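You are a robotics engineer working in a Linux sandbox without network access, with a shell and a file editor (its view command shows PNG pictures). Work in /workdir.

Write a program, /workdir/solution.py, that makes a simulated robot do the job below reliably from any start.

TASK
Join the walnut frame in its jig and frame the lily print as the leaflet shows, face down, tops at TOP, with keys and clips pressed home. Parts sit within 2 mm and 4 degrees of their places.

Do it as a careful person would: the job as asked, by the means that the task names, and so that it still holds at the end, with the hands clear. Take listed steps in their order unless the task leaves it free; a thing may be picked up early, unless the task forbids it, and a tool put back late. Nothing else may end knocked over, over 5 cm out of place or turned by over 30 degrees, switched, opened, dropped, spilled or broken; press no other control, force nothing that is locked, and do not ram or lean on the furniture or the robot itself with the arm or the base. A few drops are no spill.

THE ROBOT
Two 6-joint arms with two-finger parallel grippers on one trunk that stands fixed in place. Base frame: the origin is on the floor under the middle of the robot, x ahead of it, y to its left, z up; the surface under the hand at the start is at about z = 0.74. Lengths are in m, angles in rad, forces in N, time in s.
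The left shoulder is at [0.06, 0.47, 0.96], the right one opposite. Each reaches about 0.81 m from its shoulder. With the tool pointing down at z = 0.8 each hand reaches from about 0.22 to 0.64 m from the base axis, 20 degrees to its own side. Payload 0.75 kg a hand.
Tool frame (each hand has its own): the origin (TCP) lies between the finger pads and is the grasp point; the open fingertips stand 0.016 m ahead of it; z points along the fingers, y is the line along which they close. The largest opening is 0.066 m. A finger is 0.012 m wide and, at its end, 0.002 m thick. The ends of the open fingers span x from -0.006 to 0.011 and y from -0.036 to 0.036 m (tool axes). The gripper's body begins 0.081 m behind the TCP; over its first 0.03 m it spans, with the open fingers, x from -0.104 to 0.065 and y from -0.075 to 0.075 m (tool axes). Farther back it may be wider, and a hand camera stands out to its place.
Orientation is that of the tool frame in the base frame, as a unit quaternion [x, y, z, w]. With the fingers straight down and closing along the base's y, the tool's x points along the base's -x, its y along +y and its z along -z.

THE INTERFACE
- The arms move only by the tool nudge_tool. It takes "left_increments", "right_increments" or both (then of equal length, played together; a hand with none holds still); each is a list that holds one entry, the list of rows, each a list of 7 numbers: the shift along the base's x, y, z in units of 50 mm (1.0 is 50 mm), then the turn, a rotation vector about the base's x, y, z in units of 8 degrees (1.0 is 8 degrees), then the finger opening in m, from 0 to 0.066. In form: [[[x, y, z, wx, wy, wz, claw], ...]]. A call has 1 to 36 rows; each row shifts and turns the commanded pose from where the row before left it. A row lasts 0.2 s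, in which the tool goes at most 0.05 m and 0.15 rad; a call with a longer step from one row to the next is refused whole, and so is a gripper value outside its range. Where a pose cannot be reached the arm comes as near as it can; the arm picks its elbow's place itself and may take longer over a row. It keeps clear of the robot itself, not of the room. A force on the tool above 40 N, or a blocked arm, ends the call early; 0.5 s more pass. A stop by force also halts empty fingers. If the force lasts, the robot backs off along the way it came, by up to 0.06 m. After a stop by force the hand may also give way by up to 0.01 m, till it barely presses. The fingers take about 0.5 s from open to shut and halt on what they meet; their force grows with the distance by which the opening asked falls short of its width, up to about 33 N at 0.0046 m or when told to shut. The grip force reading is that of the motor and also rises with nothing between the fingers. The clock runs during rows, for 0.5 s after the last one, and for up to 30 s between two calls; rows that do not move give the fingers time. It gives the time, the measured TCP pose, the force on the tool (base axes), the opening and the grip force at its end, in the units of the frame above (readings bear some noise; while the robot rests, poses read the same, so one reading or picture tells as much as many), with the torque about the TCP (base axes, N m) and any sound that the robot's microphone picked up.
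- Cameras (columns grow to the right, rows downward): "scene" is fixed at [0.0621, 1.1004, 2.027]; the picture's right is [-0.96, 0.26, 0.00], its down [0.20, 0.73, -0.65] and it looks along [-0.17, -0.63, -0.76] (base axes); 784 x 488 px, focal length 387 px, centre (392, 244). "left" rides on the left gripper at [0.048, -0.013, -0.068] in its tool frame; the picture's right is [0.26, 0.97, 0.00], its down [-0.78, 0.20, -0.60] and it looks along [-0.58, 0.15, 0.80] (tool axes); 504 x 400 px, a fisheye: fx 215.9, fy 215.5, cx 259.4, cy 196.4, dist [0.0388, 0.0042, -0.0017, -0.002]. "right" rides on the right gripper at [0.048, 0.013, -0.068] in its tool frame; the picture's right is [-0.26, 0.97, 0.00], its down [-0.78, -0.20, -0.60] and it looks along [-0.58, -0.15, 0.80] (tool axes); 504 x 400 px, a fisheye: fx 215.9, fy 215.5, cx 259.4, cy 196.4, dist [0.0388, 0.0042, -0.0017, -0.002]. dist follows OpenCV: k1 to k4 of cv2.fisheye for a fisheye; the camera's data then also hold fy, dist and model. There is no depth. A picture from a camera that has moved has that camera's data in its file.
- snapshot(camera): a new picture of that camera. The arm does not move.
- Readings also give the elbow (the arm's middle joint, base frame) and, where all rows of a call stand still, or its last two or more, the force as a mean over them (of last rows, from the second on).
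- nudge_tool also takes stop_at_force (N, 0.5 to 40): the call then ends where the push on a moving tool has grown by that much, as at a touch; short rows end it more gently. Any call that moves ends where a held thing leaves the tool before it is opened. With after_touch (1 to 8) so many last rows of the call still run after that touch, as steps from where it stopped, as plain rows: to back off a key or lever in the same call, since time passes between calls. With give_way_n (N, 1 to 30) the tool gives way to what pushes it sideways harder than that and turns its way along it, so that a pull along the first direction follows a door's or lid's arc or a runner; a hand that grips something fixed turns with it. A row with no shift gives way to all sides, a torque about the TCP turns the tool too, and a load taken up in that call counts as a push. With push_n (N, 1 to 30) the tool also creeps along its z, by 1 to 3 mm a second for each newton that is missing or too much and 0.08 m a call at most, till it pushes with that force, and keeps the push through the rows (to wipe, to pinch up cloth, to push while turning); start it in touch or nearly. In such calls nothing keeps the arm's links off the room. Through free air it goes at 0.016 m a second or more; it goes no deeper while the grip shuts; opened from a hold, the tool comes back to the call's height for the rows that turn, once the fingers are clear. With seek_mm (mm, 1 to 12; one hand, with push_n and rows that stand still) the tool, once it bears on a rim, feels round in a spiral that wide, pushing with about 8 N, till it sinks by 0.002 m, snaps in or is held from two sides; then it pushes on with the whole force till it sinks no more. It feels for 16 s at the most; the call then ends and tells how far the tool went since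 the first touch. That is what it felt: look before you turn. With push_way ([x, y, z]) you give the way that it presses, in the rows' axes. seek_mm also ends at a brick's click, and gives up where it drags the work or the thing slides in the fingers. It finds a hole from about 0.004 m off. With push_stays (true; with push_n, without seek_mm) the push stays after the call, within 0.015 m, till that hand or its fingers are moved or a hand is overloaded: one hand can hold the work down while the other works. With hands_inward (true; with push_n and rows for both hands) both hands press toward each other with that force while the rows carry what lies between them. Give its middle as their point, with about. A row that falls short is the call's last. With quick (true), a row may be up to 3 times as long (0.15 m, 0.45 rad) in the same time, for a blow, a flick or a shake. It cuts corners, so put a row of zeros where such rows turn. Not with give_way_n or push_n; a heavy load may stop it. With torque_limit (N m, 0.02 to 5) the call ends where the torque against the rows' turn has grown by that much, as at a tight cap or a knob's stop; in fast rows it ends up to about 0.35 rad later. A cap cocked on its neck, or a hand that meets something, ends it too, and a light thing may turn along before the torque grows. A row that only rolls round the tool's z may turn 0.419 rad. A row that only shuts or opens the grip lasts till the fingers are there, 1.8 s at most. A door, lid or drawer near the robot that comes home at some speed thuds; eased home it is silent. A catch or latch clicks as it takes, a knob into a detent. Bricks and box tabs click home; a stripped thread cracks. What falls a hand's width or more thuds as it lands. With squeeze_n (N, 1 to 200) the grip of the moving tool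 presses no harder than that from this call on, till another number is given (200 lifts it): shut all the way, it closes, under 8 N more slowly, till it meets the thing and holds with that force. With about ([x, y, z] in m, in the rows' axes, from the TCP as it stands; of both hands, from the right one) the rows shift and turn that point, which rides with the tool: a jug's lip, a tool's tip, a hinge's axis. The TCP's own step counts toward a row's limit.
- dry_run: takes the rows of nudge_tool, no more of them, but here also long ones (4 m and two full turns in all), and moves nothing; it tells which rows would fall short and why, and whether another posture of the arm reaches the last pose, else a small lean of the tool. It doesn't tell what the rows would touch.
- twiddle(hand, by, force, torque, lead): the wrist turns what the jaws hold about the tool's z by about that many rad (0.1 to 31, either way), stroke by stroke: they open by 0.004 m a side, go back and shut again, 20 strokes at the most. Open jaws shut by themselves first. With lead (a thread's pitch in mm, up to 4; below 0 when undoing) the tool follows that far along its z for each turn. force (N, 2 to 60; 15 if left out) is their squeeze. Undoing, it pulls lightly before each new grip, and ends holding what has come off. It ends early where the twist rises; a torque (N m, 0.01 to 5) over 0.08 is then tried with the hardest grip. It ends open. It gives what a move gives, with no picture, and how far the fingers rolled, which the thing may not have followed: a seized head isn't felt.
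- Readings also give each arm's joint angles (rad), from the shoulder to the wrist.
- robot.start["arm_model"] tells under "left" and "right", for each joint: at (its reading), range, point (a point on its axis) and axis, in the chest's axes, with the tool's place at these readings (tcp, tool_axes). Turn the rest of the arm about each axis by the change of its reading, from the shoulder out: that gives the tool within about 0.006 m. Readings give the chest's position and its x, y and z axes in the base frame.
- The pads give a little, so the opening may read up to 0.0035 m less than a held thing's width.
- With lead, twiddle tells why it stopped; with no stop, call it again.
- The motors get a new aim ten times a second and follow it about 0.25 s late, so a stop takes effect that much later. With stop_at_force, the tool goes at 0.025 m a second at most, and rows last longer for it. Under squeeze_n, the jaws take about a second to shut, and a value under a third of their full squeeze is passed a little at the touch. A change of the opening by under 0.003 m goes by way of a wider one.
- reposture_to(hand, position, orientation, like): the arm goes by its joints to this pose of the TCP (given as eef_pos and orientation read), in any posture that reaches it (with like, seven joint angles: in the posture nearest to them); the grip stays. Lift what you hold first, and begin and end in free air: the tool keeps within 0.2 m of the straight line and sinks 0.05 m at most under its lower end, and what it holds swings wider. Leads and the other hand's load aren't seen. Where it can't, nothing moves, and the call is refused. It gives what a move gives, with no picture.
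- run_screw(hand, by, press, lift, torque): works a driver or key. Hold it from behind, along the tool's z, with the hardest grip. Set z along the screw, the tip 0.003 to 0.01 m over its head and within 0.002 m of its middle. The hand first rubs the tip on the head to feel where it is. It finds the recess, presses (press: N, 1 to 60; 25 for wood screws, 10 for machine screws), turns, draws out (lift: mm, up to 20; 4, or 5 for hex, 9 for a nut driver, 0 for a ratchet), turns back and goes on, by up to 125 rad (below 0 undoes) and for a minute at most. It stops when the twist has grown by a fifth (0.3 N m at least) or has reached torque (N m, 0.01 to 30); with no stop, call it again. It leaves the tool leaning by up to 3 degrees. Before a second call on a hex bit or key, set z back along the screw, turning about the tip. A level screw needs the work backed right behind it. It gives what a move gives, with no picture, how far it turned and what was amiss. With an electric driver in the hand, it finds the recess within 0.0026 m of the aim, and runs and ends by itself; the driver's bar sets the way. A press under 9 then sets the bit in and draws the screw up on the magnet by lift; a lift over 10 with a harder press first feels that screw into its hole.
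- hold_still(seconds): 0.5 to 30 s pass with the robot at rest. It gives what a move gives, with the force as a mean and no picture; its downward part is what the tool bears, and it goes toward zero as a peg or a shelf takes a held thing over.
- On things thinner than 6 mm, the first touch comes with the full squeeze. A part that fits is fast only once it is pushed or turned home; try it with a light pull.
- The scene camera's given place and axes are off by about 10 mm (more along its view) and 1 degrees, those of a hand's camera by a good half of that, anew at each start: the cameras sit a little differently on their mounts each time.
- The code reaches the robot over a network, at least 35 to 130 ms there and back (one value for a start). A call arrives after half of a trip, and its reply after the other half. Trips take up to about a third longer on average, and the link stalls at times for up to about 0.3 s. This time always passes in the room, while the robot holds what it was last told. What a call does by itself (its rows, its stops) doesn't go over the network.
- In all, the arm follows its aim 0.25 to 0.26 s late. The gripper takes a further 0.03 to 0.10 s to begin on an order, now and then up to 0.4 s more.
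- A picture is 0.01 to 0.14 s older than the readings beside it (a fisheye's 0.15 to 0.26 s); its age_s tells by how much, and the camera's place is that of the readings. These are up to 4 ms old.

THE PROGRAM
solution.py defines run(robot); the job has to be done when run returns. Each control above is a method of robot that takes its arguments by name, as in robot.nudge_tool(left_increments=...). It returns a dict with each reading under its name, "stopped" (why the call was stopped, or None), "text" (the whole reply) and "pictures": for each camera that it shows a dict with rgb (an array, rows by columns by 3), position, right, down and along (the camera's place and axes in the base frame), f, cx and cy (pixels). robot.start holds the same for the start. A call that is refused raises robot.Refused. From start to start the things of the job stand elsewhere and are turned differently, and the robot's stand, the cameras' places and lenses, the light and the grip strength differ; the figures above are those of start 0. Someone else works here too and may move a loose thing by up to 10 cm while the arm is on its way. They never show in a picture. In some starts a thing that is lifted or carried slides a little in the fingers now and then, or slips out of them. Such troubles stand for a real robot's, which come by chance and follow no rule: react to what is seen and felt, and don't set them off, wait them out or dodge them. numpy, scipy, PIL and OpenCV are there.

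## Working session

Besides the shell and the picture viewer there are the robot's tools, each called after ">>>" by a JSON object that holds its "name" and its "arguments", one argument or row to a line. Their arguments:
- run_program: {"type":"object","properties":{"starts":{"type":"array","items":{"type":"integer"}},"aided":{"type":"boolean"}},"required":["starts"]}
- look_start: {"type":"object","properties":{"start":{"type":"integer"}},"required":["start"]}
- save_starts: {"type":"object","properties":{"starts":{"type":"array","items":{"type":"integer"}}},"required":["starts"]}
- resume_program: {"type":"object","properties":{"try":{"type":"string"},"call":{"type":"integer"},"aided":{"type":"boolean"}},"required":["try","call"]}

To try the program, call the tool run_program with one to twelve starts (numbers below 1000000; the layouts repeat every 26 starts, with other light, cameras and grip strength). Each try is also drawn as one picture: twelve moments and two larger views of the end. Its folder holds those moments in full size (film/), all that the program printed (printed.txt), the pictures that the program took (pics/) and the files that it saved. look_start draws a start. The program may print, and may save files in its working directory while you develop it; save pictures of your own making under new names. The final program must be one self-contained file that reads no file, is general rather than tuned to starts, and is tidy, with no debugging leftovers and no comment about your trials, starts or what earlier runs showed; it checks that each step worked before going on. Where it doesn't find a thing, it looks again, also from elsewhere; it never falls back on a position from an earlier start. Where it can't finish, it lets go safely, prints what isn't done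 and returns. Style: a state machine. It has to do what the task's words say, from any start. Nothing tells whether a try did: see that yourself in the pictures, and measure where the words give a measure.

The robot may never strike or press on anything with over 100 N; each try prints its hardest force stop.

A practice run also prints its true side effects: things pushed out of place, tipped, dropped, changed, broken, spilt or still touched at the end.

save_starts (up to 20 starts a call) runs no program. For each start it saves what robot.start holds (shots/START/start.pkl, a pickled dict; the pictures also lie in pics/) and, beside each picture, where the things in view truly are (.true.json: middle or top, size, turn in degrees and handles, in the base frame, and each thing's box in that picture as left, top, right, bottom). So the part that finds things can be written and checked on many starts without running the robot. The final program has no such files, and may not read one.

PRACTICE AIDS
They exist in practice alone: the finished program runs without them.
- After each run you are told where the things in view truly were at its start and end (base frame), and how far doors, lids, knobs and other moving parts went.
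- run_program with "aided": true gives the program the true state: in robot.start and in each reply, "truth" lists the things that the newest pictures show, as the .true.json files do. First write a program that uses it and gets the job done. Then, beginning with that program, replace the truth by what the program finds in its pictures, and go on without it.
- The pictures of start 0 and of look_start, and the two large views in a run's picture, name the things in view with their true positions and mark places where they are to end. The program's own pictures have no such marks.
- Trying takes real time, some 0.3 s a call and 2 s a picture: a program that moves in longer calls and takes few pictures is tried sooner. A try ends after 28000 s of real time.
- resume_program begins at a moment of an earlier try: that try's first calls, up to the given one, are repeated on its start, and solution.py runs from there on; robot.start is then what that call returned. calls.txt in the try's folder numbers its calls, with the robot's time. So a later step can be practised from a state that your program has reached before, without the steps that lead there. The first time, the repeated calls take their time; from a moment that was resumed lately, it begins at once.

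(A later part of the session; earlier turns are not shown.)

```bash
cd /workdir; grep -h "heard" runs/03[5-9]_*/log.txt | sed 's/.*heard: //' | sort | uniq -c; grep "pop" runs/03[5-9]_*/log.txt; cat src/d_arm.py
```

```text
      9 pop
    389 snap
      1 thud
runs/035_start37/log.txt:1330 c722 v153 TEXT None heard: pop
runs/035_start45/log.txt:1251 c682 v139 TEXT None heard: pop
runs/036_start58/log.txt:1843 c957 v203 TEXT None heard: pop
runs/036_start58/log.txt:1909 c987 v211 TEXT None heard: pop
runs/038_start61/log.txt:1169 c653 v137 TEXT None heard: pop
runs/038_start76/log.txt:1549 c814 v167 TEXT None heard: pop
runs/039_start66/log.txt:1279 c700 v144 TEXT None heard: pop
runs/039_start66/log.txt:1584 c857 v178 TEXT None heard: pop
runs/039_start79/log.txt:1188 c673 v138 TEXT None heard: pop


# -------------------------------------------------------------------- arms

class Setback(Exception):
    """A step did not work out; it may be tried again."""


class Arm:
    """One arm and its camera. Poses are true ones, joint angles are as the motors read them."""

    GIVE = np.array([14, 2.8, 2.1, 8, 6, 20]) * 1e-3         # rad by which a joint yields to 1 N m
    FRICTION = np.array([2, 6, 3, 2.5, 3, 2.5]) * 1e-3       # rad by which a joint trails its aim
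    BINDING = np.array([0, 1.25, 1.5, 0, 0, 0]) * 1e-3       # and so much more per N m
    STICKING = np.array([1.6, 1.1, 1, 0.8, 0.8, 0.8])        # times that lead start a joint from rest
    ROW_TIME, ROW_SHIFT, ROW_TURN = 0.2, 0.048, 8.3

    def __init__(self, robot, hand):
        self.robot, self.hand = robot, hand
        self.model = Kinematics(hand, robot.start)
        self.side = -self.model.side
        self.offsets, self.flex, self.base = np.zeros(6), np.zeros(6), pose()
        self.cast, self.snaps = np.zeros(3, np.float32), 0
        self.take(robot.start)
        self.opening = WIDE_OPEN
        picture = robot.start["pictures"][hand]
        self.lens = Lens(picture)
        self.mount = inv(self.model.forward(self.joints)) @ pose(picture["position"],
                                                                 tool_axes(picture["along"], picture["down"]))
        self.aim = self.model.forward(self.at_ease(self.joints))

    def take(self, reply):
        self.reply = reply
        self.listen(reply)
        self.width = reply[self.hand + "_grip_width"]
        self.force = np.array(reply.get(self.hand + "_mean force", reply[self.hand + "_contact_force"]))
        # The tool's position reads more finely than the joints do.
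        coarse = np.delete(reply[self.hand + "_joint angles"], 2)
        missing = reply[self.hand + "_eef_pos"] - self.model.forward(coarse)[:3, 3]
        J = self.model.jacobian(coarse)[:3]
        self.joints = coarse + J.T @ np.linalg.solve(J @ J.T + 0.002 * np.eye(3), missing)

    def listen(self, reply):
        self.snaps += any("heard" in line and ("snap" in line or "click" in line) for line in reply["text"].split("\n"))

    @property
    def tool(self):
        return self.tool_at(self.joints)

    def tool_at(self, joints):
        return self.base @ self.model.forward(joints + self.offsets + self.flex * self.model.loads(joints))

    def joints_for(self, T):
        """Joint angles for a tool pose; None where the arm cannot work in it."""
        true = self.model.inverse(inv(self.base) @ T)
        if true is None:
            return None
        q = true - self.offsets
        q = q - self.flex * self.model.loads(q)
        within = (q > self.model.limits[:, 0] + 0.05) & (q < self.model.limits[:, 1] - 0.05)
        return q if within.all() and q[2] > 0.42 and q[4] > 0.3 else None

    def strain(self, T):
        """How awkward a pose is: 0 in the middle of the arm's range, 1 near its end."""
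        q = self.joints_for(T)
        if q is None:
            return np.inf
        room = np.minimum(q - self.model.limits[:, 0], self.model.limits[:, 1] - q).min()
        return max((1.05 - q[2]) / 0.45, (0.8 - q[4]) / 0.35, (0.5 - room) / 0.32, 0) ** 2

    def at_ease(self, joints):
        """The aim at which the joints rest at these angles without straining against friction."""
        return joints - self.GIVE * self.model.loads(joints)

    def friction(self, joints):
        return self.FRICTION + self.BINDING * np.abs(self.model.loads(joints))

    def play(self, aims):
        """Sends the tool's aim through these poses, a row or more for each."""
        rows = []
        for aim in aims:
            distance, degrees = gap(self.aim, aim)
            count = int(max(distance / self.ROW_SHIFT, degrees / self.ROW_TURN)) + 1
            step = difference(aim, self.aim) / count / np.repeat([0.05, np.radians(8)], 3)
            rows += [step.tolist() + [float(self.opening)]] * count
            self.aim = aim
        for first in range(0, len(rows), 36):
            self.take(self.robot.nudge_tool(**{self.hand + "_increments": [rows[first:first + 36]]}))
            if self.reply["stopped"] or "stopped in row" in self.reply["text"] or "out of reach" in self.reply["text"]:
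                self.aim = self.model.forward(self.at_ease(self.joints))
                raise Setback("the %s arm was stopped on its way" % self.hand)

    def relax(self):
        """Takes the strain out of the joints."""
        self.play([self.model.forward(self.at_ease(self.joints))])

    def reset_aim(self):
        """In free air: tells the arm its aim outright, after calls that have moved it by themselves."""
        self.aim = self.model.forward(self.at_ease(self.joints))
        self.take(self.robot.reposture_to(hand=self.hand, position=self.aim[:3, 3].tolist(),
                                          orientation=Rotation.from_matrix(self.aim[:3, :3]).as_quat().tolist(),
                                          like=np.insert(self.joints, 2, 0).tolist()))

    def follow(self, path, speed):
        """Runs along a dense list of joint angles, leading each joint by what its friction takes."""
        path = np.array(path)
        poses = [self.model.forward(q) for q in path]
        steps = np.array([gap(a, b) for a, b in zip(poses, poses[1:])])
        turns = np.maximum(np.radians(steps[:, 1]), 0.7 * np.abs(np.diff(path, axis=0)).max(axis=1))
        clock = np.r_[0, np.cumsum(np.maximum(steps[:, 0] / speed, turns / min(0.65, 6 * speed)) + 1e-9)]
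        count = int(clock[-1] / self.ROW_TIME) + 3
        pace = np.minimum(np.minimum(np.arange(count) + 1, (count - np.arange(count) - 0.5) * 0.8), 2)
        times = np.cumsum(pace) / pace.sum() * clock[-1]
        lead, last, aims = np.zeros(6), path[0], []
        for q in np.array([np.interp(times, clock, joint) for joint in path.T]).T:
            lead, last = np.clip(lead + (q - last) / 0.002, -1, 1), q
            aims.append(self.model.forward(self.at_ease(q) + lead * self.friction(q)))
        self.play(aims + [aims[-1], self.model.forward(self.at_ease(path[-1]))])

    def straight(self, poses):
        """Joint angles along straight lines through the poses; None where the arm cannot follow."""
        path = [self.joints_for(poses[0])]
        for A, B in zip(poses, poses[1:]):
            distance, degrees = gap(A, B)
            count = int(max(distance / 0.01, degrees / 4)) + 1
            path += [self.joints_for(between(A, B, (n + 1) / count)) for n in range(count)]
        path = path[1:] if path[0] is None else path
        if any(q is None for q in path) or np.abs(np.diff(path, axis=0)).max(initial=0) > 0.6:
            return None
        return path

    def line(self, *poses, speed=0.06):
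        path = self.straight([self.tool, *poses])
        if path is None:
            raise Setback("the %s arm cannot reach that far" % self.hand)
        self.follow([self.joints] + path, speed)

    def rise(self, height):
        """Lifts the tool, drawing it toward the shoulder where the reach is short."""
        inward = unit((self.model.shoulder - self.tool[:3, 3]) * (1, 1, 0))
        stops = [shifted(self.tool, height * (Z + slant * inward)) for slant in (0, 0.3, 1)]
        self.line(next((T for T in stops if self.straight([self.tool, T])), stops[0]))

    def lead(self, goal):
        """What has to be added to the aim for the joints to get to the goal despite their friction."""
        return self.STICKING * self.friction(goal) * np.clip((goal - self.joints) / 0.0015, -1, 1)

    def jog(self, T, trim, press=0):
        """Takes a small step to pose T, bearing down with a force on the way; the trim is added to the aim."""
        goal = self.joints_for(T)
        if goal is not None:
            ease = self.at_ease(goal)
            driven = ease + self.lead(goal) - press * self.GIVE * self.model.jacobian(goal)[2]
            self.play([shifted(self.model.forward(q), trim) for q in (driven, driven, ease)])

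    def settle(self, T, across=0.7 * MM, up=1.5 * MM, point=TIP):
        """Works a point of the tool onto its place at pose T, in small corrections."""
        trim = np.zeros(3)
        for attempt in range(7):
            error = apply(T, point) - apply(self.tool, point)
            if max(norm(error[:2]) / across, abs(error[2]) / up) < 1 + 0.1 * attempt:
                break
            trim = np.clip(trim + 0.35 * error * (attempt > 0), -3 * MM, 3 * MM)
            self.jog(T, trim)

    def push(self, T, force, way=-Z, stride=4 * MM):
        """Advances along a way to pose T against a resistance of up to about a force, or till something snaps in."""
        strain, left, snaps = 0, (T - self.tool)[:3, 3] @ way, self.snaps
        for step in range(30):
            before, wished = left, max(left - stride, 0)
            goal = self.joints_for(shifted(T, -wished * way))
            if goal is None or left < stride / 5 or self.snaps > snaps:
                break
            levers = way @ self.model.jacobian(goal)[:3]
            aim = self.model.forward(self.at_ease(goal) + self.lead(goal) + strain * self.GIVE * levers)
            self.play([between(self.aim, aim, 0.7), aim])
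            left = (T - self.tool)[:3, 3] @ way
            strain = np.clip(strain + (left - wished) / (self.GIVE @ levers ** 2), 0, force)
            if step and strain == force and before - left < MM:
                break

    def feel_in(self, T, offsets, depth):
        """Dabs lightly at one offset from pose T after another; tells whether the tool sank to within a depth of T."""
        trim, snaps = np.zeros(3), self.snaps

        def step(offset, up, press):
            height = (self.tool - T)[2, 3]
            aim = shifted(T, (*offset, height + up))
            self.jog(aim, trim, press)
            trim[:2] = np.clip(trim[:2] + 0.25 * (aim - self.tool)[:2, 3], -1.5 * MM, 1.5 * MM)
            return height - (self.tool - T)[2, 3]

        for number, offset in enumerate(offsets):
            if number:
                step(offset, 1.5 * MM, 0)
            stalls = 0
            while stalls < 3:
                stalls += step(offset, -2 * MM, 0.5 + 1.2 * stalls) < 0.7 * MM
                if (self.tool - T)[2, 3] < depth or self.snaps > snaps:
                    return True
        return False

    def drag(self, by):
        """Shifts the tool against a resistance, each step making up for what the last one fell short."""
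        start, count = self.tool[:3, 3], int(norm(by) / 0.02) + 1
        for number in range(1, count + 5):
            step = start + min(number / count, 1) * by - self.tool[:3, 3]
            if number > count and step @ unit(by) < 2 * MM + 0.02 * norm(by):
                break
            self.play([shifted(self.aim, step * n / 4) for n in (1, 2, 3, 4)])

    def set_opening(self, opening):
        self.opening = opening
        self.play([self.aim] * (int(abs(opening - self.width) / 0.03) + 1))

    def look(self):
        reply = self.robot.snapshot(camera=self.hand)
        self.listen(reply)
        return View(reply["pictures"][self.hand]["rgb"], self)


class Calibration:
    """Finds by how much an arm's readings are off, from sightings of slabs that lie flat on the bench."""

    SPREAD = np.r_[[0.03] * 3, [0.07] * 3,                     # joint offsets
                   1e-6, 0.0015, 0.002, 0.008, 0.008, 1e-6,    # bending under the links' weight
                   0.005, 0.005, 0.003, 0.006, 0.006, 1e-6]    # pose of the shoulder

    def __init__(self, arm, views):
        self.arm = arm
        self.mount, certainty = fit_mount(views, arm.mount)
        arm.mount = self.mount
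        self.prior = block_diag(np.diag(1 / self.SPREAD ** 2), certainty)
        self.values = np.zeros(24)
        self.sightings, self.places = [], []

    def add(self, view, fit, place):
        """Notes a fit of slab number `place`, or of a new slab if that is None, and returns its number."""
        if place is None:
            place = len(self.places)
            self.places.append(flat(*fit.pose[:2, 3], TABLE, heading(fit.pose)))
        shake = self.twists(np.eye(3), view.camera[:3, 3], fit.pose[:3, 3]) * spread(0.5, 0.5, 0.1, 0.1)
        self.sightings.append((view.joints, inv(view.camera) @ fit.pose, place,
                               np.linalg.inv(2 * fit.covariance + shake @ shake.T)))
        return place

    @staticmethod
    def twists(axes, origin, point):
        """How a pose at the point moves with shifts along, and turns about, axes through the origin."""
        return np.block([[axes, np.cross(axes.T, point - origin).T], [np.zeros_like(axes), axes]])

    def motion(self, joints, point):
        """How a pose that rides with the camera moves with each calibration value."""
        arm, loads = self.arm, self.arm.model.loads(joints)
        tool, origins, axes = arm.model.frames(joints + arm.offsets + arm.flex * loads)
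        by_joint = np.vstack([np.cross(axes, point - origins).T, axes.T])
        return np.hstack([by_joint, by_joint * loads, self.twists(np.eye(3), arm.model.shoulder, point),
                          self.twists(tool[:3, :3], (tool @ arm.mount)[:3, 3], point)])

    def solve(self):
        arm, size = self.arm, 24 + 3 * len(self.places)
        for robust in (1e4, 200, 30, 30):
            H, g = np.eye(size), np.zeros(size)
            H[:24, :24], g[:24] = self.prior, self.prior @ self.values
            self.misfits = []
            for joints, seen, place, information in self.sightings:
                tool = arm.tool_at(joints)
                slab = tool @ arm.mount @ seen
                error = difference(slab, self.places[place])
                J = np.zeros((6, size))
                J[:, :24] = self.motion(joints, slab[:3, 3])
                J[[0, 1, 5], 24 + 3 * place + np.arange(3)] = -1
                self.misfits.append(error @ information @ error)
                weighted = J.T @ information / (1 + self.misfits[-1] / robust)
                H, g = H + weighted @ J, g + weighted @ error
                # The fingertips lie within some millimetres of where they are read.
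                J = self.motion(joints, tool[:3, 3])[:3, :18]
                weighted = J.T / (0.004 ** 2 * len(self.sightings))
                H[:18, :18] += weighted @ J
                g[:18] += weighted @ (tool - arm.model.forward(joints))[:3, 3]
            step = -np.linalg.solve(H, g)
            self.values += step[:24]
            self.places = [nudged(T, np.r_[by[:2], 0, 0, 0, by[2]]) for T, by in zip(self.places, step[24:].reshape(-1, 3))]
            arm.offsets, arm.flex = self.values[:6].copy(), self.values[6:12].copy()
            arm.base = nudged(pose(arm.model.shoulder), self.values[12:18]) @ pose(-arm.model.shoulder)
            arm.mount = nudged(self.mount, self.values[18:])
```

```bash
cd /workdir; cat src/g_bench.py; cat exp/devlog.py exp/e12.py exp/skip.py exp/todo.py
```

```text
# --------------------------------------------------------------- the bench

def around(shape, T):
    return [Body(shape, flat(0, 0, 0, -90 * quarter) @ T) for quarter in range(4)]


# Where the parts belong, in the jig's frame. Key n joins rails n and n + 1; clip n sits in rail n.
RAIL_SEATS = around(RAIL, flat(-90.5 * MM, 0, 16 * MM, -90))
KEY_SEATS = around(KEY, flat(-91.5 * MM, 91.5 * MM, 32 * MM, 45))
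SHEET_SEATS = [Body(shape, pose(Z * height * MM)) for shape, height in ((PANE, 32), (PRINT, 34.5), (BACK, 37.8))]
CLIP_SEATS = around(CLIP, flat(-94 * MM, 0, 40 * MM))
RACKED = [(seat.shape, pose((slot * MM, 0, 90.5 * MM), turn(Y, 90))) for seat, slot in zip(SHEET_SEATS, SLOTS)]

TRUNK = Shape([block(-200, 175, -650, 650, 600, 885), block(-60, 40, -50, 50, 885, 1500),
               block(-60, 170, 380, 560, 885, 1000), block(-60, 170, -560, -380, 885, 1000)], 60)
UNEXPLORED = Shape([block(200, 900, -700, 700, 0, 185)], 60)
LEAFLET_ZONE = Shape([block(225, 600, -270, 270, 0, 280)], 40)
WALL = Shape([block(-300, 600, -900, -605, 0, 800)], 60)
SHEET_SIDE = Shape([block(-50, 600, 200, 1200, 0, 185)], 900)
FLOOR = Shape([block(-900, 0, -900, 900, -740, -739)], 900)

# Viewpoints as distance, lean, swing and roll.
CLOSE_UPS = [(0.115, 35, -25), (0.115, 35, 55), (0.115, 18, 15), (0.13, 10, 0, 90), (0.13, 10, 0, -90)]
RAIL_VIEWS = [(0.2, 20, -20, 20), (0.19, 15, 30, 40), (0.22, 25, -50, 10), (0.24, 10, 0, -30)]

Target = namedtuple("Target", "pose seat local cost")    # local: the pose relative to where the part then ends up


class Bench:
    """What is known about the things on the bench, and the looking that keeps it up to date."""

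    def __init__(self, robot):
        self.arms = self.left, self.right = [Arm(robot, hand) for hand in HANDS]
        self.first_views = {arm: [View(robot.start["pictures"][arm.hand]["rgb"], arm)] for arm in self.arms}
        self.fixtures = [Body(TRUNK, pose())]
        self.unexplored = [Body(UNEXPLORED, pose(Z * TABLE))]
        self.jig = self.home = self.edge = None
        self.jig_in_doubt = False
        self.boards, self.loose, self.fitted, self.sockets = {}, [], {}, {}
        self.lost, self.decoys = [], []    # where parts went missing, and where sightings came to nothing
        self.loads, self.fitters = dict.fromkeys(self.arms), {}
        self.sidestep = np.zeros(2)        # degrees by which viewpoints lean and swing away from the usual ones

    def frame(self, but=()):
        """The parts that are fitted so far."""
        return [Body(seat.shape, self.jig.pose @ at) for seat, at in self.fitted.items() if seat not in but]

    def solids(self, but=None):
        jig = [self.jig, *self.frame()] if self.jig else []
        return [body for body in (*jig, *self.boards.values(), *self.loose) if body is not but]

    def things(self, but=None):
        """All that the arms keep clear of."""
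        return self.solids(but) + self.fixtures + self.unexplored

    def other(self, arm):
        return self.left if arm is self.right else self.right

    def grounded(self, part):
        """The part, set onto what it lies on if it was measured a little above or within that."""
        room = room_under(part, self.things(part), 4 * MM)
        return Body(part.shape, shifted(part.pose, -room * Z if abs(room) < 3.5 * MM else 0 * Z))

    def check_hold(self, arm):
        if self.loads[arm] and arm.width < EMPTY:
            self.loads[arm] = None
            self.lost.append(arm.tool[:3, 3])
            raise Setback("a part has slipped out of the fingers")

    def note_fitted(self, seat, arm):
        self.fitted[seat], self.fitters[seat], self.loads[arm] = inv(self.jig.pose) @ self.place_of(seat), arm, None

    def seat_holding(self, part):
        """The seat in whose hole a key or clip stands, if there is one."""
        for seat in KEY_SEATS + CLIP_SEATS:
            off = inv(self.place_of(seat)) @ part.pose
            if seat.shape is part.shape and norm(off[:3, 3] * (1, 1, 1.4)) < 7 * MM and abs(off[2, 2]) > 0.97:
                return seat
        return None

    def on_jig(self, part):
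        return (np.abs(apply(inv(self.jig.pose) @ part.pose, part.shape.skin)[:, :2]) < 0.115).all(axis=1).any()

    def askew(self, part, seat):
        return part.shape is CLIP and abs(heading(inv(self.place_of(seat)) @ part.pose)) > 3.3

    def nearer_arm(self, point):
        return self.left if point[1] > self.home[1, 3] + 0.12 else self.right

    # Getting about

    def travel(self, arm, T):
        self.check_hold(arm)
        other = self.other(arm)
        path = route(arm, T, self.things() + hand_at(other.tool, other.width, self.loads[other]), self.loads[arm])
        if path is not None:
            arm.follow(path, 0.15 if self.loads[arm] else 0.22)
        return path is not None

    def park(self, arm):
        T = pose((0.3, 0.44 * arm.side, TABLE + 0.27), DOWN)
        if not self.loads[arm] and gap(arm.tool, T)[0] > 0.06 and not self.travel(arm, T):
            raise Setback("the %s arm finds no way back" % arm.hand)

    def go(self, arm, T):
        self.park(self.other(arm))
        arm.reset_aim()
        if not self.travel(arm, T):
            raise Setback("the %s arm finds no way" % arm.hand)

    def view(self, arm, target, distance, lean, swing=0, roll=0, but=None):
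        """A picture of a point from about the wished viewpoint; None if the hand finds no place there."""
        self.park(self.other(arm))
        obstacles = self.things()
        if not any(self.loads.values()):
            lean, swing = self.sidestep + (lean, swing)
        screens = [body for body in self.things(but) if body.shape in (PRINT, BACK) and norm(body.middle - target) > 0.1]
        options = sorted(product((0, 1, 2, 4), (0, 1, -1, 2, -2, 3), (0, -1, 1, -2, 2)), key=norm)
        poses = (viewpoint(arm, target, distance + 0.015 * farther, lean + 8 * steeper, swing + 12 * aside, roll)
                 for farther, steeper, aside in options)

        def suits(T):
            eye = apply(T, arm.mount[:3, 3])
            return (arm.strain(T) < 1.3 and clearance(T, arm.opening, obstacles, self.loads[arm]) > 0.012
                    and forearm_room(arm, arm.joints_for(T), obstacles) > 0
                    and not (but and any(shape.hides(apply(inv(at), eye), apply(inv(at), [target])) for shape, at in screens)))

        return arm.look() if any(self.travel(arm, T) for T in islice(filter(suits, poses), 3)) else None

    def views(self, arm, target, wishes, but=None, enough=3):
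        views = list(islice(filter(None, (self.view(arm, target, *wish, but=but) for wish in wishes)), enough))
        if not views:
            raise Setback("the %s hand cannot get a look" % arm.hand)
        return views

    # Getting to know the place

    def calibrate(self, arm):
        """Finds the jig, and uses it as a gauge for the arm and its camera."""
        self.park(arm)
        self.first_views[arm].append(arm.look())
        middle = self.jig.pose[:3, 3] if self.jig else np.array([0.5, 0, TABLE])
        calibration, glimpses, views = None, [], []
        for swing, roll in ((0, -35), (0, 35), (20, 0), (-20, -70)):
            view = self.views(arm, middle, [(0.4, 25, swing * arm.side, roll * arm.side)])[0]
            calibration = calibration or Calibration(arm, self.first_views[arm] + [view])
            view.locate()
            fit = find_jig(view, middle)
            if fit.score > (0.42 if any(gap(fit.pose, T)[0] < 0.025 for T in glimpses) else 0.55):
                break
            glimpses.append(fit.pose)
        else:
            raise Setback("the jig is not to be seen")
        calibration.add(view, fit, None)
        calibration.solve()
        jig = calibration.places[0]
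        self.unexplored = [Body(Shape([block(-250, 250, -600, 150, 0, 55), block(-50, 250, 190, 600, 0, 185)], 60), jig),
                           Body(LEAFLET_ZONE, jig)]
        for wish in ((0.3, 35, 35, 80), (0.22, 30, 0, 110), (0.2, 55), (0.18, 30), (0.22, 30, 0, -110),
                     (0.3, 35, -35, -80), (0.36, 35)):
            view = self.view(arm, jig[:3, 3], *wish)
            if view:
                fit = max((refit(JIG, T, [view], spread(20, 20, 5, 5), good=0.6)
                           for T in (jig, align_slab(view, JIG, jig))), key=lambda fit: fit.score)
                if fit.score > 0.5:
                    calibration.add(view, fit, 0)
                    calibration.solve()
                    jig = calibration.places[0]
                    views.append(view)
        if len(views) < 4:
            raise Setback("the jig was not seen well enough")
        for view in views:
            view.locate()
        jig = top_side(views, jig)
        if self.jig:
            arm.base = self.jig.pose @ inv(jig) @ arm.base
        else:
            self.jig, self.home, self.edge = Body(JIG, jig), jig, bench_edge(views, jig)
            self.fixtures += [Body(zone, pose(jig[:3, 3])) for zone in (LEAFLET_ZONE, WALL)]

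    def off_limits(self):
        return [self.jig, Body(FLOOR, pose(X * (self.edge + 0.005))), *self.fixtures]

    def survey_right(self):
        x, y = self.home[:2, 3]
        views = [self.view(self.right, np.array([x, y - aside, TABLE]), *wish) for aside, *wish in
                 ((0.24, 0.36, 15, -20), (0.43, 0.36, 15), (0.44, 0.28, 10, 0, 90), (0.24, 0.28, 15, 0, 100))]
        views = [view for view in views if view]
        tray = find_board(TRAY, views, np.array([x, y - 0.3]), self.off_limits())
        if tray.score > 0.45:
            self.boards[TRAY] = Body(TRAY, tray.pose)
        return views

    def survey_left(self):
        x, y = self.home[:2, 3]
        views = [self.view(self.left, np.array([x + ahead, y + aside, TABLE]), *wish) for ahead, aside, *wish in
                 ((0.04, 0.31, 0.34, 15, 0, 90), (-0.12, 0.22, 0.3, 10, 20), (-0.12, 0.4, 0.3, 10, 10),
                  (-0.1, 0.31, 0.24, 35, 20), (0.04, 0.31, 0.34, 15, 0, -90))]
        views = [view for view in views if view]
        racked = [sheet for sheet, seat in zip(RACKED, SHEET_SEATS) if seat not in self.fitted]
        board = find_board(BOARD, views, np.array([x, y + 0.3]), self.off_limits(), racked[-2:])
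        if board.score < 0.5:
            raise Setback("the sheet board is not to be seen")
        self.boards[BOARD] = Body(BOARD, board.pose)
        self.loose = [body for body in self.loose if body.shape not in SHEETS]
        self.loose += [Body(shape, board.pose @ at) for shape, at in racked]
        return views

    def survey_spot(self, point):
        return self.views(self.nearer_arm(point), np.r_[point[:2], TABLE],
                          [(0.3, 15, -30, 20), (0.3, 15, 30, 60), (0.26, 35, 10)])

    def note_parts(self, shape, views):
        """Adds the parts of one kind that the views show: as loose ones, or as fitted ones that are yet to be checked."""
        known = [body for body in self.frame() + self.loose if body.shape is shape]
        if shape is RAIL:
            middle = np.mean([view.on_level(view.lens.centre - (0, 90), TABLE) for view in views], axis=0)
            taken = self.off_limits()[1:] + known + [Body(SHEET_SIDE, self.home)]
            found = find_rails(views, middle, taken, self.solids(), max(4 - len(known), 1))
        else:
            x, y = self.home[:2, 3]
            spots = find_spots(shape, views, lambda p: self.edge < p[0] < x + 0.22 and abs(p[1] - y) < 0.6)
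            found = [Body(shape, pose(spot - shape.middle)) for spot in spots]
            for seat, spot in product(KEY_SEATS if shape is KEY else CLIP_SEATS, spots):
                if seat in self.sockets and norm(apply(self.place_of(seat), Z * shape.high[2]) - spot) < 0.014:
                    self.note_fitted(seat, views[0].arm)
        found = [body for body in found if all(norm(body.middle - other.middle) > 0.015 for other in known)]
        found.sort(key=lambda body: sum(norm(body.middle - decoy) < 0.02 for decoy in self.decoys))
        self.loose += found[:max(4 - len(known), 0)]

    # Looking closely

    def study(self, arm, part):
        """Measures a loose part's pose with the camera of the arm that is to take it."""
        if part.shape is RAIL:
            views = self.views(arm, part.middle, RAIL_VIEWS, part, 3 if self.sidestep.any() else 2)
            fit = fit_rail(part.pose, views, self.solids(part), 4)
            found = fit.score > 0.55
        elif part.shape in SHEETS:
            return self.track_sheets(self.views(arm, self.boards[BOARD].middle, [(0.3, 20, 0, 60)]))
        else:
            views = self.views(arm, part.middle, CLOSE_UPS, part)
            fit = found = find_small_part(part.shape, views, part.middle)
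            if fit and separation(*part, *self.boards[BOARD], 0.02) < 0.02:
                self.track_board(views, spread(5, 1, 0.1, 1.5), 0.42, [Body(part.shape, fit.pose)], rings(4))
        if not found:
            self.forget(part)
            raise Setback("a part is not where it was")
        part.pose = fit.pose

    def forget(self, part):
        self.loose.remove(part)
        self.decoys.append(part.middle)
        self.lost.append(part.middle)

    def track_board(self, views, freedom, least, hiders, nudges):
        """Measures the sheet board's pose and tells whether that worked; the sheets in its slots go with it."""
        board, sheets = self.boards[BOARD], [body for body in self.loose if body.shape in SHEETS]
        fit = refit(BOARD, levelled(board.pose, TABLE), views, freedom,
                    hiders + [body for body in sheets if body.shape is not PANE], 0.55, nudges)
        if fit.score > least:
            for body in sheets + [board]:
                body.pose = fit.pose @ inv(board.pose) @ body.pose
        return fit.score > least

    def track_sheets(self, views):
        if not self.track_board(views, spread(10, 1, 0.1, 3), 0.35 if self.sidestep.any() else 0.52, [], rings(5, 10)):
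            self.loose = [body for body in self.loose if body.shape not in SHEETS]
            raise Setback("the sheet board is not where it was")

    def hiders(self, view):
        load = self.loads[view.arm]
        return [Body(load.shape, view.tool @ load.pose)] if load and load.shape is not PANE else []

    def track_socket(self, view, seat):
        """Measures where the hole for a key or clip is; beyond the rails' play, it is the whole jig that is off."""
        expected = self.jig.pose @ seat.pose
        fit = refit(SOCKETS[seat.shape], expected, [view], spread(3, 1e-3, 1e-3, 0.2), self.hiders(view), 0.6, rings(2.5))
        hole = fit.pose if fit.score > 0.3 else expected
        off = (hole - expected)[:3, 3]
        self.jig.pose = shifted(self.jig.pose, off - np.clip(off, -0.7 * MM, 0.7 * MM))
        self.sockets[seat] = inv(self.jig.pose) @ hole

    def track_jig(self, views, least=0.3):
        """Measures the jig's pose as it is seen from these views; once the rails are in, by the frame."""
        hiders = [body for view in views for body in self.hiders(view)]
        if RAIL_SEATS[-1] in self.fitted:
            shape, hiders = FRAME, hiders + [self.jig, *self.frame(RAIL_SEATS + KEY_SEATS + SHEET_SEATS[:1])]
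        else:
            shape, hiders = JIG, hiders + self.frame()
        fit = fit_on_bench(shape, self.jig.pose, views, hiders)
        self.jig_in_doubt = fit.score < least
        if self.jig_in_doubt:
            raise Setback("the jig is not where it was")
        self.jig.pose = fit.pose

    def find_jig_again(self, arm):
        """Looks for the jig from above, in case it has been moved."""
        views = self.views(arm, self.jig.middle, [(0.3, 25, 0, 35)])
        try:
            self.track_jig(views, 0.5)
        except Setback:
            fit = find_jig(views[0], self.jig.middle)
            turns = [levelled(fit.pose, TABLE) @ flat(0, 0, 0, degrees) for degrees in (0, 90, 180, 270)]
            if fit.score > 0.3:
                self.jig.pose = min(turns, key=lambda T: gap(T, self.jig.pose)[1])
            self.track_jig(views)

    def check_rail(self, arm, seat):
        """Tells whether a rail lies flat in its place, as seen from near or else from above the whole jig."""
        jig = self.jig.pose
        for target, wish in ((self.place_of(seat)[:3, 3], (0.2, 25)), (self.jig.middle, (0.26, 25, 0, 35))):
            views, self.jig.pose = self.views(arm, target, [wish]), jig
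            with suppress(Setback):
                self.track_jig(views)
            place = self.place_of(seat)
            fit = Fit(RAIL, place, views, spread(3, 1e-3, 1e-3, 1), (4, 3, 2, 1.5, 1.5), [self.jig, *self.frame([seat])], RAIL.tint)
            if fit.score > 0.42 and gap(fit.pose, place)[0] < 4 * MM:
                return True
        return False

    def check_key(self, arm, seat):
        """Tells whether a key stands or lies in its socket."""
        view = self.views(arm, self.place_of(seat)[:3, 3], [(0.13, 25)])[0]
        self.track_jig([view])
        return any(view.overlap(stub, self.place_of(seat) @ pose((x * MM, y * MM, 0))) > 0.7
                   for x, y in sorted(product(np.arange(-3, 4) * 1.5, repeat=2), key=norm)[:37] for stub in KEY_STUBS)

    def check_clip(self, arm, seat):
        """Tells whether a clip stands in its hole with its tongue straight inward."""
        clip = Body(CLIP, self.place_of(seat))
        views = self.views(arm, clip.middle, CLOSE_UPS, clip)
        self.track_jig(views)
        fit = find_small_part(CLIP, views, clip.middle)
        clip = fit and Body(CLIP, fit.pose)
        return clip and self.seat_holding(clip) is seat and not self.askew(clip, seat)

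    def track_load(self, arm, view):
        """Measures how a part sits in the fingers, in which it may have slid and turned."""
        self.check_hold(arm)
        load, axes = self.loads[arm], view.tool[:3, :3]
        shape, guess = load.shape, view.tool @ load.pose

        def fits(slides, pitch, mm, degrees, reaches, tint):
            return [Fit(shape, nudged(guess, np.r_[axes @ (x, 0, z) * MM, by * axes[:, 1]]), [view],
                        np.r_[np.multiply(mm, MM), np.radians(degrees)], reaches, tint=tint, axes=view.tool)
                    for x, z in slides for by in (0, -pitch, pitch)]

        def small_fit(tint, merit):
            return max(fits(product((0, -4, 4), (0, 3.5)), 0.3, (1.5, 0.15, 0.5), (0.2, 2, 0.2), (5, 4, 3, 2, 1.5), tint),
                       key=lambda fit: merit(fit) - np.dot(gap(fit.pose, guess), (20, 0.002)))

        def by_colour():
            best = small_fit(shape.tint, lambda fit: view.overlap(shape, fit.pose) + 0.3 * fit.score)
            best.score = view.overlap(shape, best.pose)
            return best

        if shape is RAIL:
            fit = max(fits(((0, 0), (0, 4), (-4, 0), (4, 2), (0, 9), (-8, 2), (8, 2)), 0.15, (2, 0.3, 1), (0.05, 6, 1),
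                           (7, 5, 4, 3, 2, 1.5, 1.5), RAIL.tint), key=lambda fit: fit.score - 8 * gap(fit.pose, guess)[0])
        else:
            fit = despite_glare(by_colour, shape, [view], apply(guess, shape.middle), 0.78)
            if fit.score < 0.5:    # glare may have washed the colour out
                fit = max(fit, small_fit(None, lambda fit: fit.score), key=lambda fit: fit.score)
        if fit.score < (0.3 if shape is RAIL else 0.45):
            raise Setback("a part is not in the fingers as it should be")
        load.pose = inv(view.tool) @ fit.pose

    def watch_sheet(self, arm, empty):
        """Measures how a sheet sits in the fingers, by what it has changed in the other hand's picture."""
        view, load = empty.arm.look(), self.loads[arm]
        view.compare(empty)
        guess = arm.tool @ load.pose
        slides = [difference(shifted(turned_about(guess, arm.tool[:3, 3], turn(guess[:3, 2], degrees)), down * guess[:3, 0]), guess)
                  for down in (0, 0.008) for degrees in (4, -4, 0, 8, -8, 13, -13)]
        slides += [np.r_[aside * guess[:3, 1], 0, 0, 0] for aside in (0.012, -0.012, 0.024, -0.024)]
        fit = refit(load.shape, guess, [view], spread(10, 4, 3, 8), good=0.66, nudges=slides, axes=guess)
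        if fit.score < 0.45:
            raise Setback("a sheet is not in the fingers as it should be")
        load.pose = inv(arm.tool) @ fit.pose

    def place_of(self, seat):
        return self.jig.pose @ self.sockets.get(seat, seat.pose)


import pickle, time, traceback, sys, os, glob
np.set_printoptions(precision=2,suppress=True,linewidth=200)
LOG=open('log.txt','w');VIEWS=open('views.pkl','wb');FITS=open('fits.pkl','wb');STATE=dict(n=0,t=0,truth={},calls=0,f=0)
NAMES={globals()[n]:n for n in 'FRAME JIG RAIL KEY CLIP BOARD TRAY PANE PRINT BACK TRUNK LEAFLET_ZONE WALL UNEXPLORED'.split()}
ALLSEATS=RAIL_SEATS+KEY_SEATS+SHEET_SEATS+CLIP_SEATS
def note(*a):
    print('%4.0f c%d v%d'%(STATE['t'],STATE['calls'],STATE['n']-1),*[round(float(x),2) if isinstance(x,(float,np.floating)) else x for x in a],file=LOG,flush=True)
def _look(s):
    r=s.robot.snapshot(camera=s.hand);s.listen(r);rgb=r['pictures'][s.hand]['rgb'];STATE['truth']=r.get('truth');STATE['n']+=1;STATE['calls']+=1
    pickle.dump(dict(hand=s.hand,png=cv2.imencode('.png',rgb)[1],joints=s.joints,width=s.width,offsets=s.offsets,flex=s.flex,base=s.base,mount=s.mount,cast=s.cast,truth=r.get('truth'),t=STATE['t'],tag=sys._getframe(1).f_code.co_name,lens=(s.lens.focal,s.lens.centre,s.lens.terms)),VIEWS);VIEWS.flush()
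    v=View(rgb,s);v.n=STATE['n']-1;return v
Arm.look=_look
_take=Arm.take
def _t(s,r):
    new=hasattr(s,'reply');_take(s,r);STATE['t']=r['time'];STATE['calls']+=new;x='; '.join(l for l in r['text'].split('\n') if l and not l.startswith(('left_','right_','chest','time:')) and 'joints allow a turn' not in l and not l.startswith('stops so far'))
    if (x or r['stopped']) and new: note('TEXT',r['stopped'],x[:400])
Arm.take=_t
def P(T): return '(%.1f %.1f %.1f y%.1f t%.1f)'%(*(T[:3,3]*1e3),heading(T),angle(T[:3,2],Z))
def D(A,B):
    d=difference(A,B);return '[%.1f %.1f %.1f|%.1f %.1f %.1f]'%(*d[:3]*1e3,*np.degrees(d[3:]))
def logfit(who,shape,guess,views,f,hiders=()):
    pickle.dump(dict(who=who,shape=NAMES.get(shape),guess=guess,views=[getattr(v,'n',-1) for v in views],pose=f.pose,score=f.score,hiders=[(NAMES.get(s),T) for s,T in hiders]),FITS);FITS.flush()
    if who not in('calibrate','find_jig','<genexpr>','find_rails'): note('  f%d'%STATE['f'],who,NAMES.get(shape),f.score,f.count,D(f.pose,guess))
    STATE['f']+=1
_refit=refit
def refit(shape,guess,views,fr,hiders=(),*a,**k):
    f=_refit(shape,guess,views,fr,hiders,*a,**k);logfit(sys._getframe(1).f_code.co_name,shape,guess,views,f,hiders);return f
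_fsp=find_small_part
def find_small_part(shape,views,near,*a,**k):
    F=_fsp(shape,views,near,*a,**k)
    if F: logfit('small',shape,pose(near),views,F);note('   ',P(F.pose),float(F.likeness))
    return F
_fr=fit_rail
def fit_rail(guess,views,*a,**k):
    f=_fr(guess,views,*a,**k);logfit(sys._getframe(1).f_code.co_name,RAIL,guess,views,f);return f
_fi=Fit.__init__
def _fit(s,shape,guess,views,sp,re,hiders=(),*a,**k):
    _fi(s,shape,guess,views,sp,re,hiders,*a,**k);w=sys._getframe(1).f_code.co_name
    if w.startswith(('check',)): logfit(w,shape,guess,views,s,hiders)
Fit.__init__=_fit
_settle=Arm.settle
def _s(s,T,across=.7*MM,up=1.5*MM,point=TIP):
    c=STATE['calls'];_settle(s,T,across,up,point);e=(apply(s.tool,point)-apply(T,point))*1e3
    print('settle',STATE['calls']-c,e.round(1),file=RES,flush=True)
    if STATE['calls']-c>5: note('  settle',STATE['calls']-c,e.round(1))
Arm.settle=_s
_follow=Arm.follow
RES=open('res.txt','w')
def _f(s,path,speed):
    _follow(s,path,speed);print(STATE['calls'],s.hand[0],sys._getframe(1).f_code.co_name,sys._getframe(2).f_code.co_name,((s.joints-path[-1])*1e3).round(),((s.model.forward(s.joints)-s.model.forward(path[-1]))[:3,3]*1e3).round(1),file=RES,flush=True)
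Arm.follow=_f
_play=Arm.play
PL=open('plays.pkl','wb')
def _pl(s,aims,**k):
    q=s.joints;a0=s.aim
    try: _play(s,aims,**k)
    finally:
        if sys._getframe(1).f_code.co_name=='push': l=sys._getframe(1).f_locals;print('push',STATE['calls'],D(s.tool,l['T']),'%.1f'%l['strain'],s.force,file=RES,flush=True)
        if sys._getframe(2).f_code.co_name=='step': l=sys._getframe(3).f_locals;print('feel',STATE['calls'],D(s.tool,l['T']),np.round(np.array(l['offset'])*1e3,1),s.force,file=RES,flush=True)
        r=s.reply;pickle.dump(dict(hand=s.hand,q0=q,q=s.joints,aims=[s.model.inverse(T) for T in [a0]+aims],F=r[s.hand+'_contact_force'],M=r[s.hand+'_ft_torque'],who=[sys._getframe(i).f_code.co_name for i in(1,2)],k=k,c=STATE['calls'],tag=STATE.get('tag')),PL);PL.flush()
Arm.play=_pl
_plan=Job.plan
def _p(s,part,*a):
    t=time.process_time();m=_plan(s,part,*a)
    if not m: note('NOPLAN',NAMES[part.shape],P(part.pose));STATE['np']=STATE.get('np',0)+1;save(s,'n%d'%STATE['np']);return m
    note('PLAN',NAMES[part.shape],P(part.pose),m.arm.hand,'cost',m.cost,'w %.0f/%.0f'%(m.grasp.width*1e3,m.opening*1e3),'lean %.0f>%.0f'%tuple(angle((T@m.grasp.tool)[:3,2],-Z) for T in(part.pose,m.target.pose)),'seat',ALLSEATS.index(m.target.seat) if m.target.seat else P(m.target.pose),'%.1fs'%(time.process_time()-t));return m
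Job.plan=_p
_so=Arm.set_opening
def _o(s,o,**k):
    _so(s,o,**k)
    if o==0: note('  grip',s.width*1e3)
Arm.set_opening=_o
def truth(*words):
    t=STATE['truth'] or []
    t=t.get('things',t) if isinstance(t,dict) else t
    return [x for x in t if any(w in str(x) for w in words)]
def save(job,name):
    B=lambda b:b and (NAMES[b.shape],b.pose)
    pickle.dump(dict(arms=[{k:getattr(a,k) for k in('offsets','flex','base','mount','cast','opening','aim','joints')} for a in job.arms],jig=job.jig.pose,home=job.home,edge=job.edge,fix=[B(b) for b in job.fixtures],boards=[B(b) for b in job.boards.values()],loose=[B(b) for b in job.loose],fitted={ALLSEATS.index(s):T for s,T in job.fitted.items()},loads=[B(job.loads[a]) for a in job.arms],drawn=job.board_drawn,t=STATE['t'],calls=STATE['calls'],start=STATE['start']),open('ck_%s.pkl'%name,'wb'));note('CHECKPOINT',name,STATE['calls'])
def make(robot,cls):
    if robot.start['time']==0:
        STATE['start']=os.path.abspath('start.pkl');pickle.dump(robot.start,open('start.pkl','wb'));return cls(robot),False
    now=robot.start;C=[pickle.load(open(f,'rb')) for f in glob.glob('/workdir/runs/*_%s/ck_[0-9]*.pkl'%os.getcwd().split('_')[-1])]
    c=min(C,key=lambda c:abs(c['t']-now['time'])*.01+sum(norm(a['joints']-np.delete(now[h+'_joint angles'],2)) for a,h in zip(c['arms'],HANDS)))
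    class R:
        start=pickle.load(open(c['start'],'rb'))
        def __getattr__(s,k): return getattr(robot,k)
    job=cls(R());B=lambda b:b and Body(globals()[b[0]],b[1])
    for a,d,l in zip(job.arms,c['arms'],c['loads']): a.__dict__.update(d);a.take(now);job.loads[a]=B(l)
    job.jig=Body(JIG,c['jig']);job.home=c['home'];job.edge=c['edge'];job.fixtures=[B(b) for b in c['fix']];job.boards={B(b).shape:B(b) for b in c['boards']};job.loose=[B(b) for b in c['loose']];job.fitted={ALLSEATS[i]:T for i,T in c['fitted'].items()};job.unexplored=[];job.board_drawn=c.get('drawn')
    STATE.update(calls=c['calls'],start=c['start']);note('RESUMED',c['t'],now['time']);return job,True

def wrap(cls,name,f):
    o=getattr(cls,name)
    def w(s,*a,**k):
        r=o(s,*a,**k);f(s,r,*a);return r
    setattr(cls,name,w)
wrap(Job,'misfit',lambda s,r,*a:note('  misfit',D(r,pose())))
wrap(Job,'touch',lambda s,r,*a:note('  touch',r*1e3))
wrap(Job,'note_parts',lambda s,r,S,v:note('FOUND',NAMES[S],[np.round(b.middle*1e3).astype(int).tolist() for b in s.loose if b.shape is S]))
_tl=Job.track_load
def _tl2(s,arm,view):
    ld=s.loads[arm];g=view.tool@ld.pose
    try: _tl(s,arm,view)
    finally:
        if ld.shape is not RAIL:
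            class f: pose=view.tool@ld.pose;score=view.overlap(ld.shape,pose);count=0
            logfit('track_load',ld.shape,g,[view],f)
Job.track_load=_tl2
_fe=Arm.feel_in
def _fe2(s,T,*a):
    c=STATE['calls'];r=_fe(s,T,*a);note('  feel',r,STATE['calls']-c,D(s.tool,T));return r
Arm.feel_in=_fe2
def _sb(s,m): Exception.__init__(s,m);note('SETBACK',m,[sys._getframe(i).f_code.co_name for i in(1,2,3)])
Setback.__init__=_sb
def _ck(s,n): a=s.job.left;a.play([a.aim]);save(s.job,n)
wrap(Framer,'secure',lambda s,r:_ck(s,str(len(s.secured))))
wrap(Framer,'survey',lambda s,r:_ck(s,'0'))
def run(robot):
    job,res=make(robot,Job);f=Framer(robot,job)
    if res: f.calibrated=list(job.arms);f.secured=list(job.fitted)
    SEATS[:]=[s for S in TODO for s in ALLSEATS if s.shape is S]
    try: f.run(State.CHOOSE if res else State.CALIBRATE)
    except Exception as e: note('CRASH',traceback.format_exc()[-700:]);print(repr(e))
    note('END',len(f.secured))

PATIENCE=20
_gu=Framer.give_up
def _skip(s):
    bad=next((x for x in s.job.fitted if x not in s.secured),None);S=s.wanted()
    if S is RAIL or STATE['t']>2600 or STATE.get('skips',0)>3 or s.job.unexplored or not(S or bad): return _gu(s)
    STATE['skips']=STATE.get('skips',0)+1;s.attempts=0;note('SKIP',NAMES[bad.shape if bad else S])
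    if bad: s.secured.append(bad)
    else: SEATS[:]=[x for x in SEATS if x.shape is not S or x in s.job.fitted]
    if s.carrier(): s.job.put_down(s.carrier())
    return State.CHOOSE
Framer.give_up=_skip
_ch=Framer.choose
Framer.choose=lambda s:State.RETURN_JIG if STATE['t']>2500 else _ch(s)
TODO=(RAIL,KEY,PANE,PRINT,BACK,CLIP)
```

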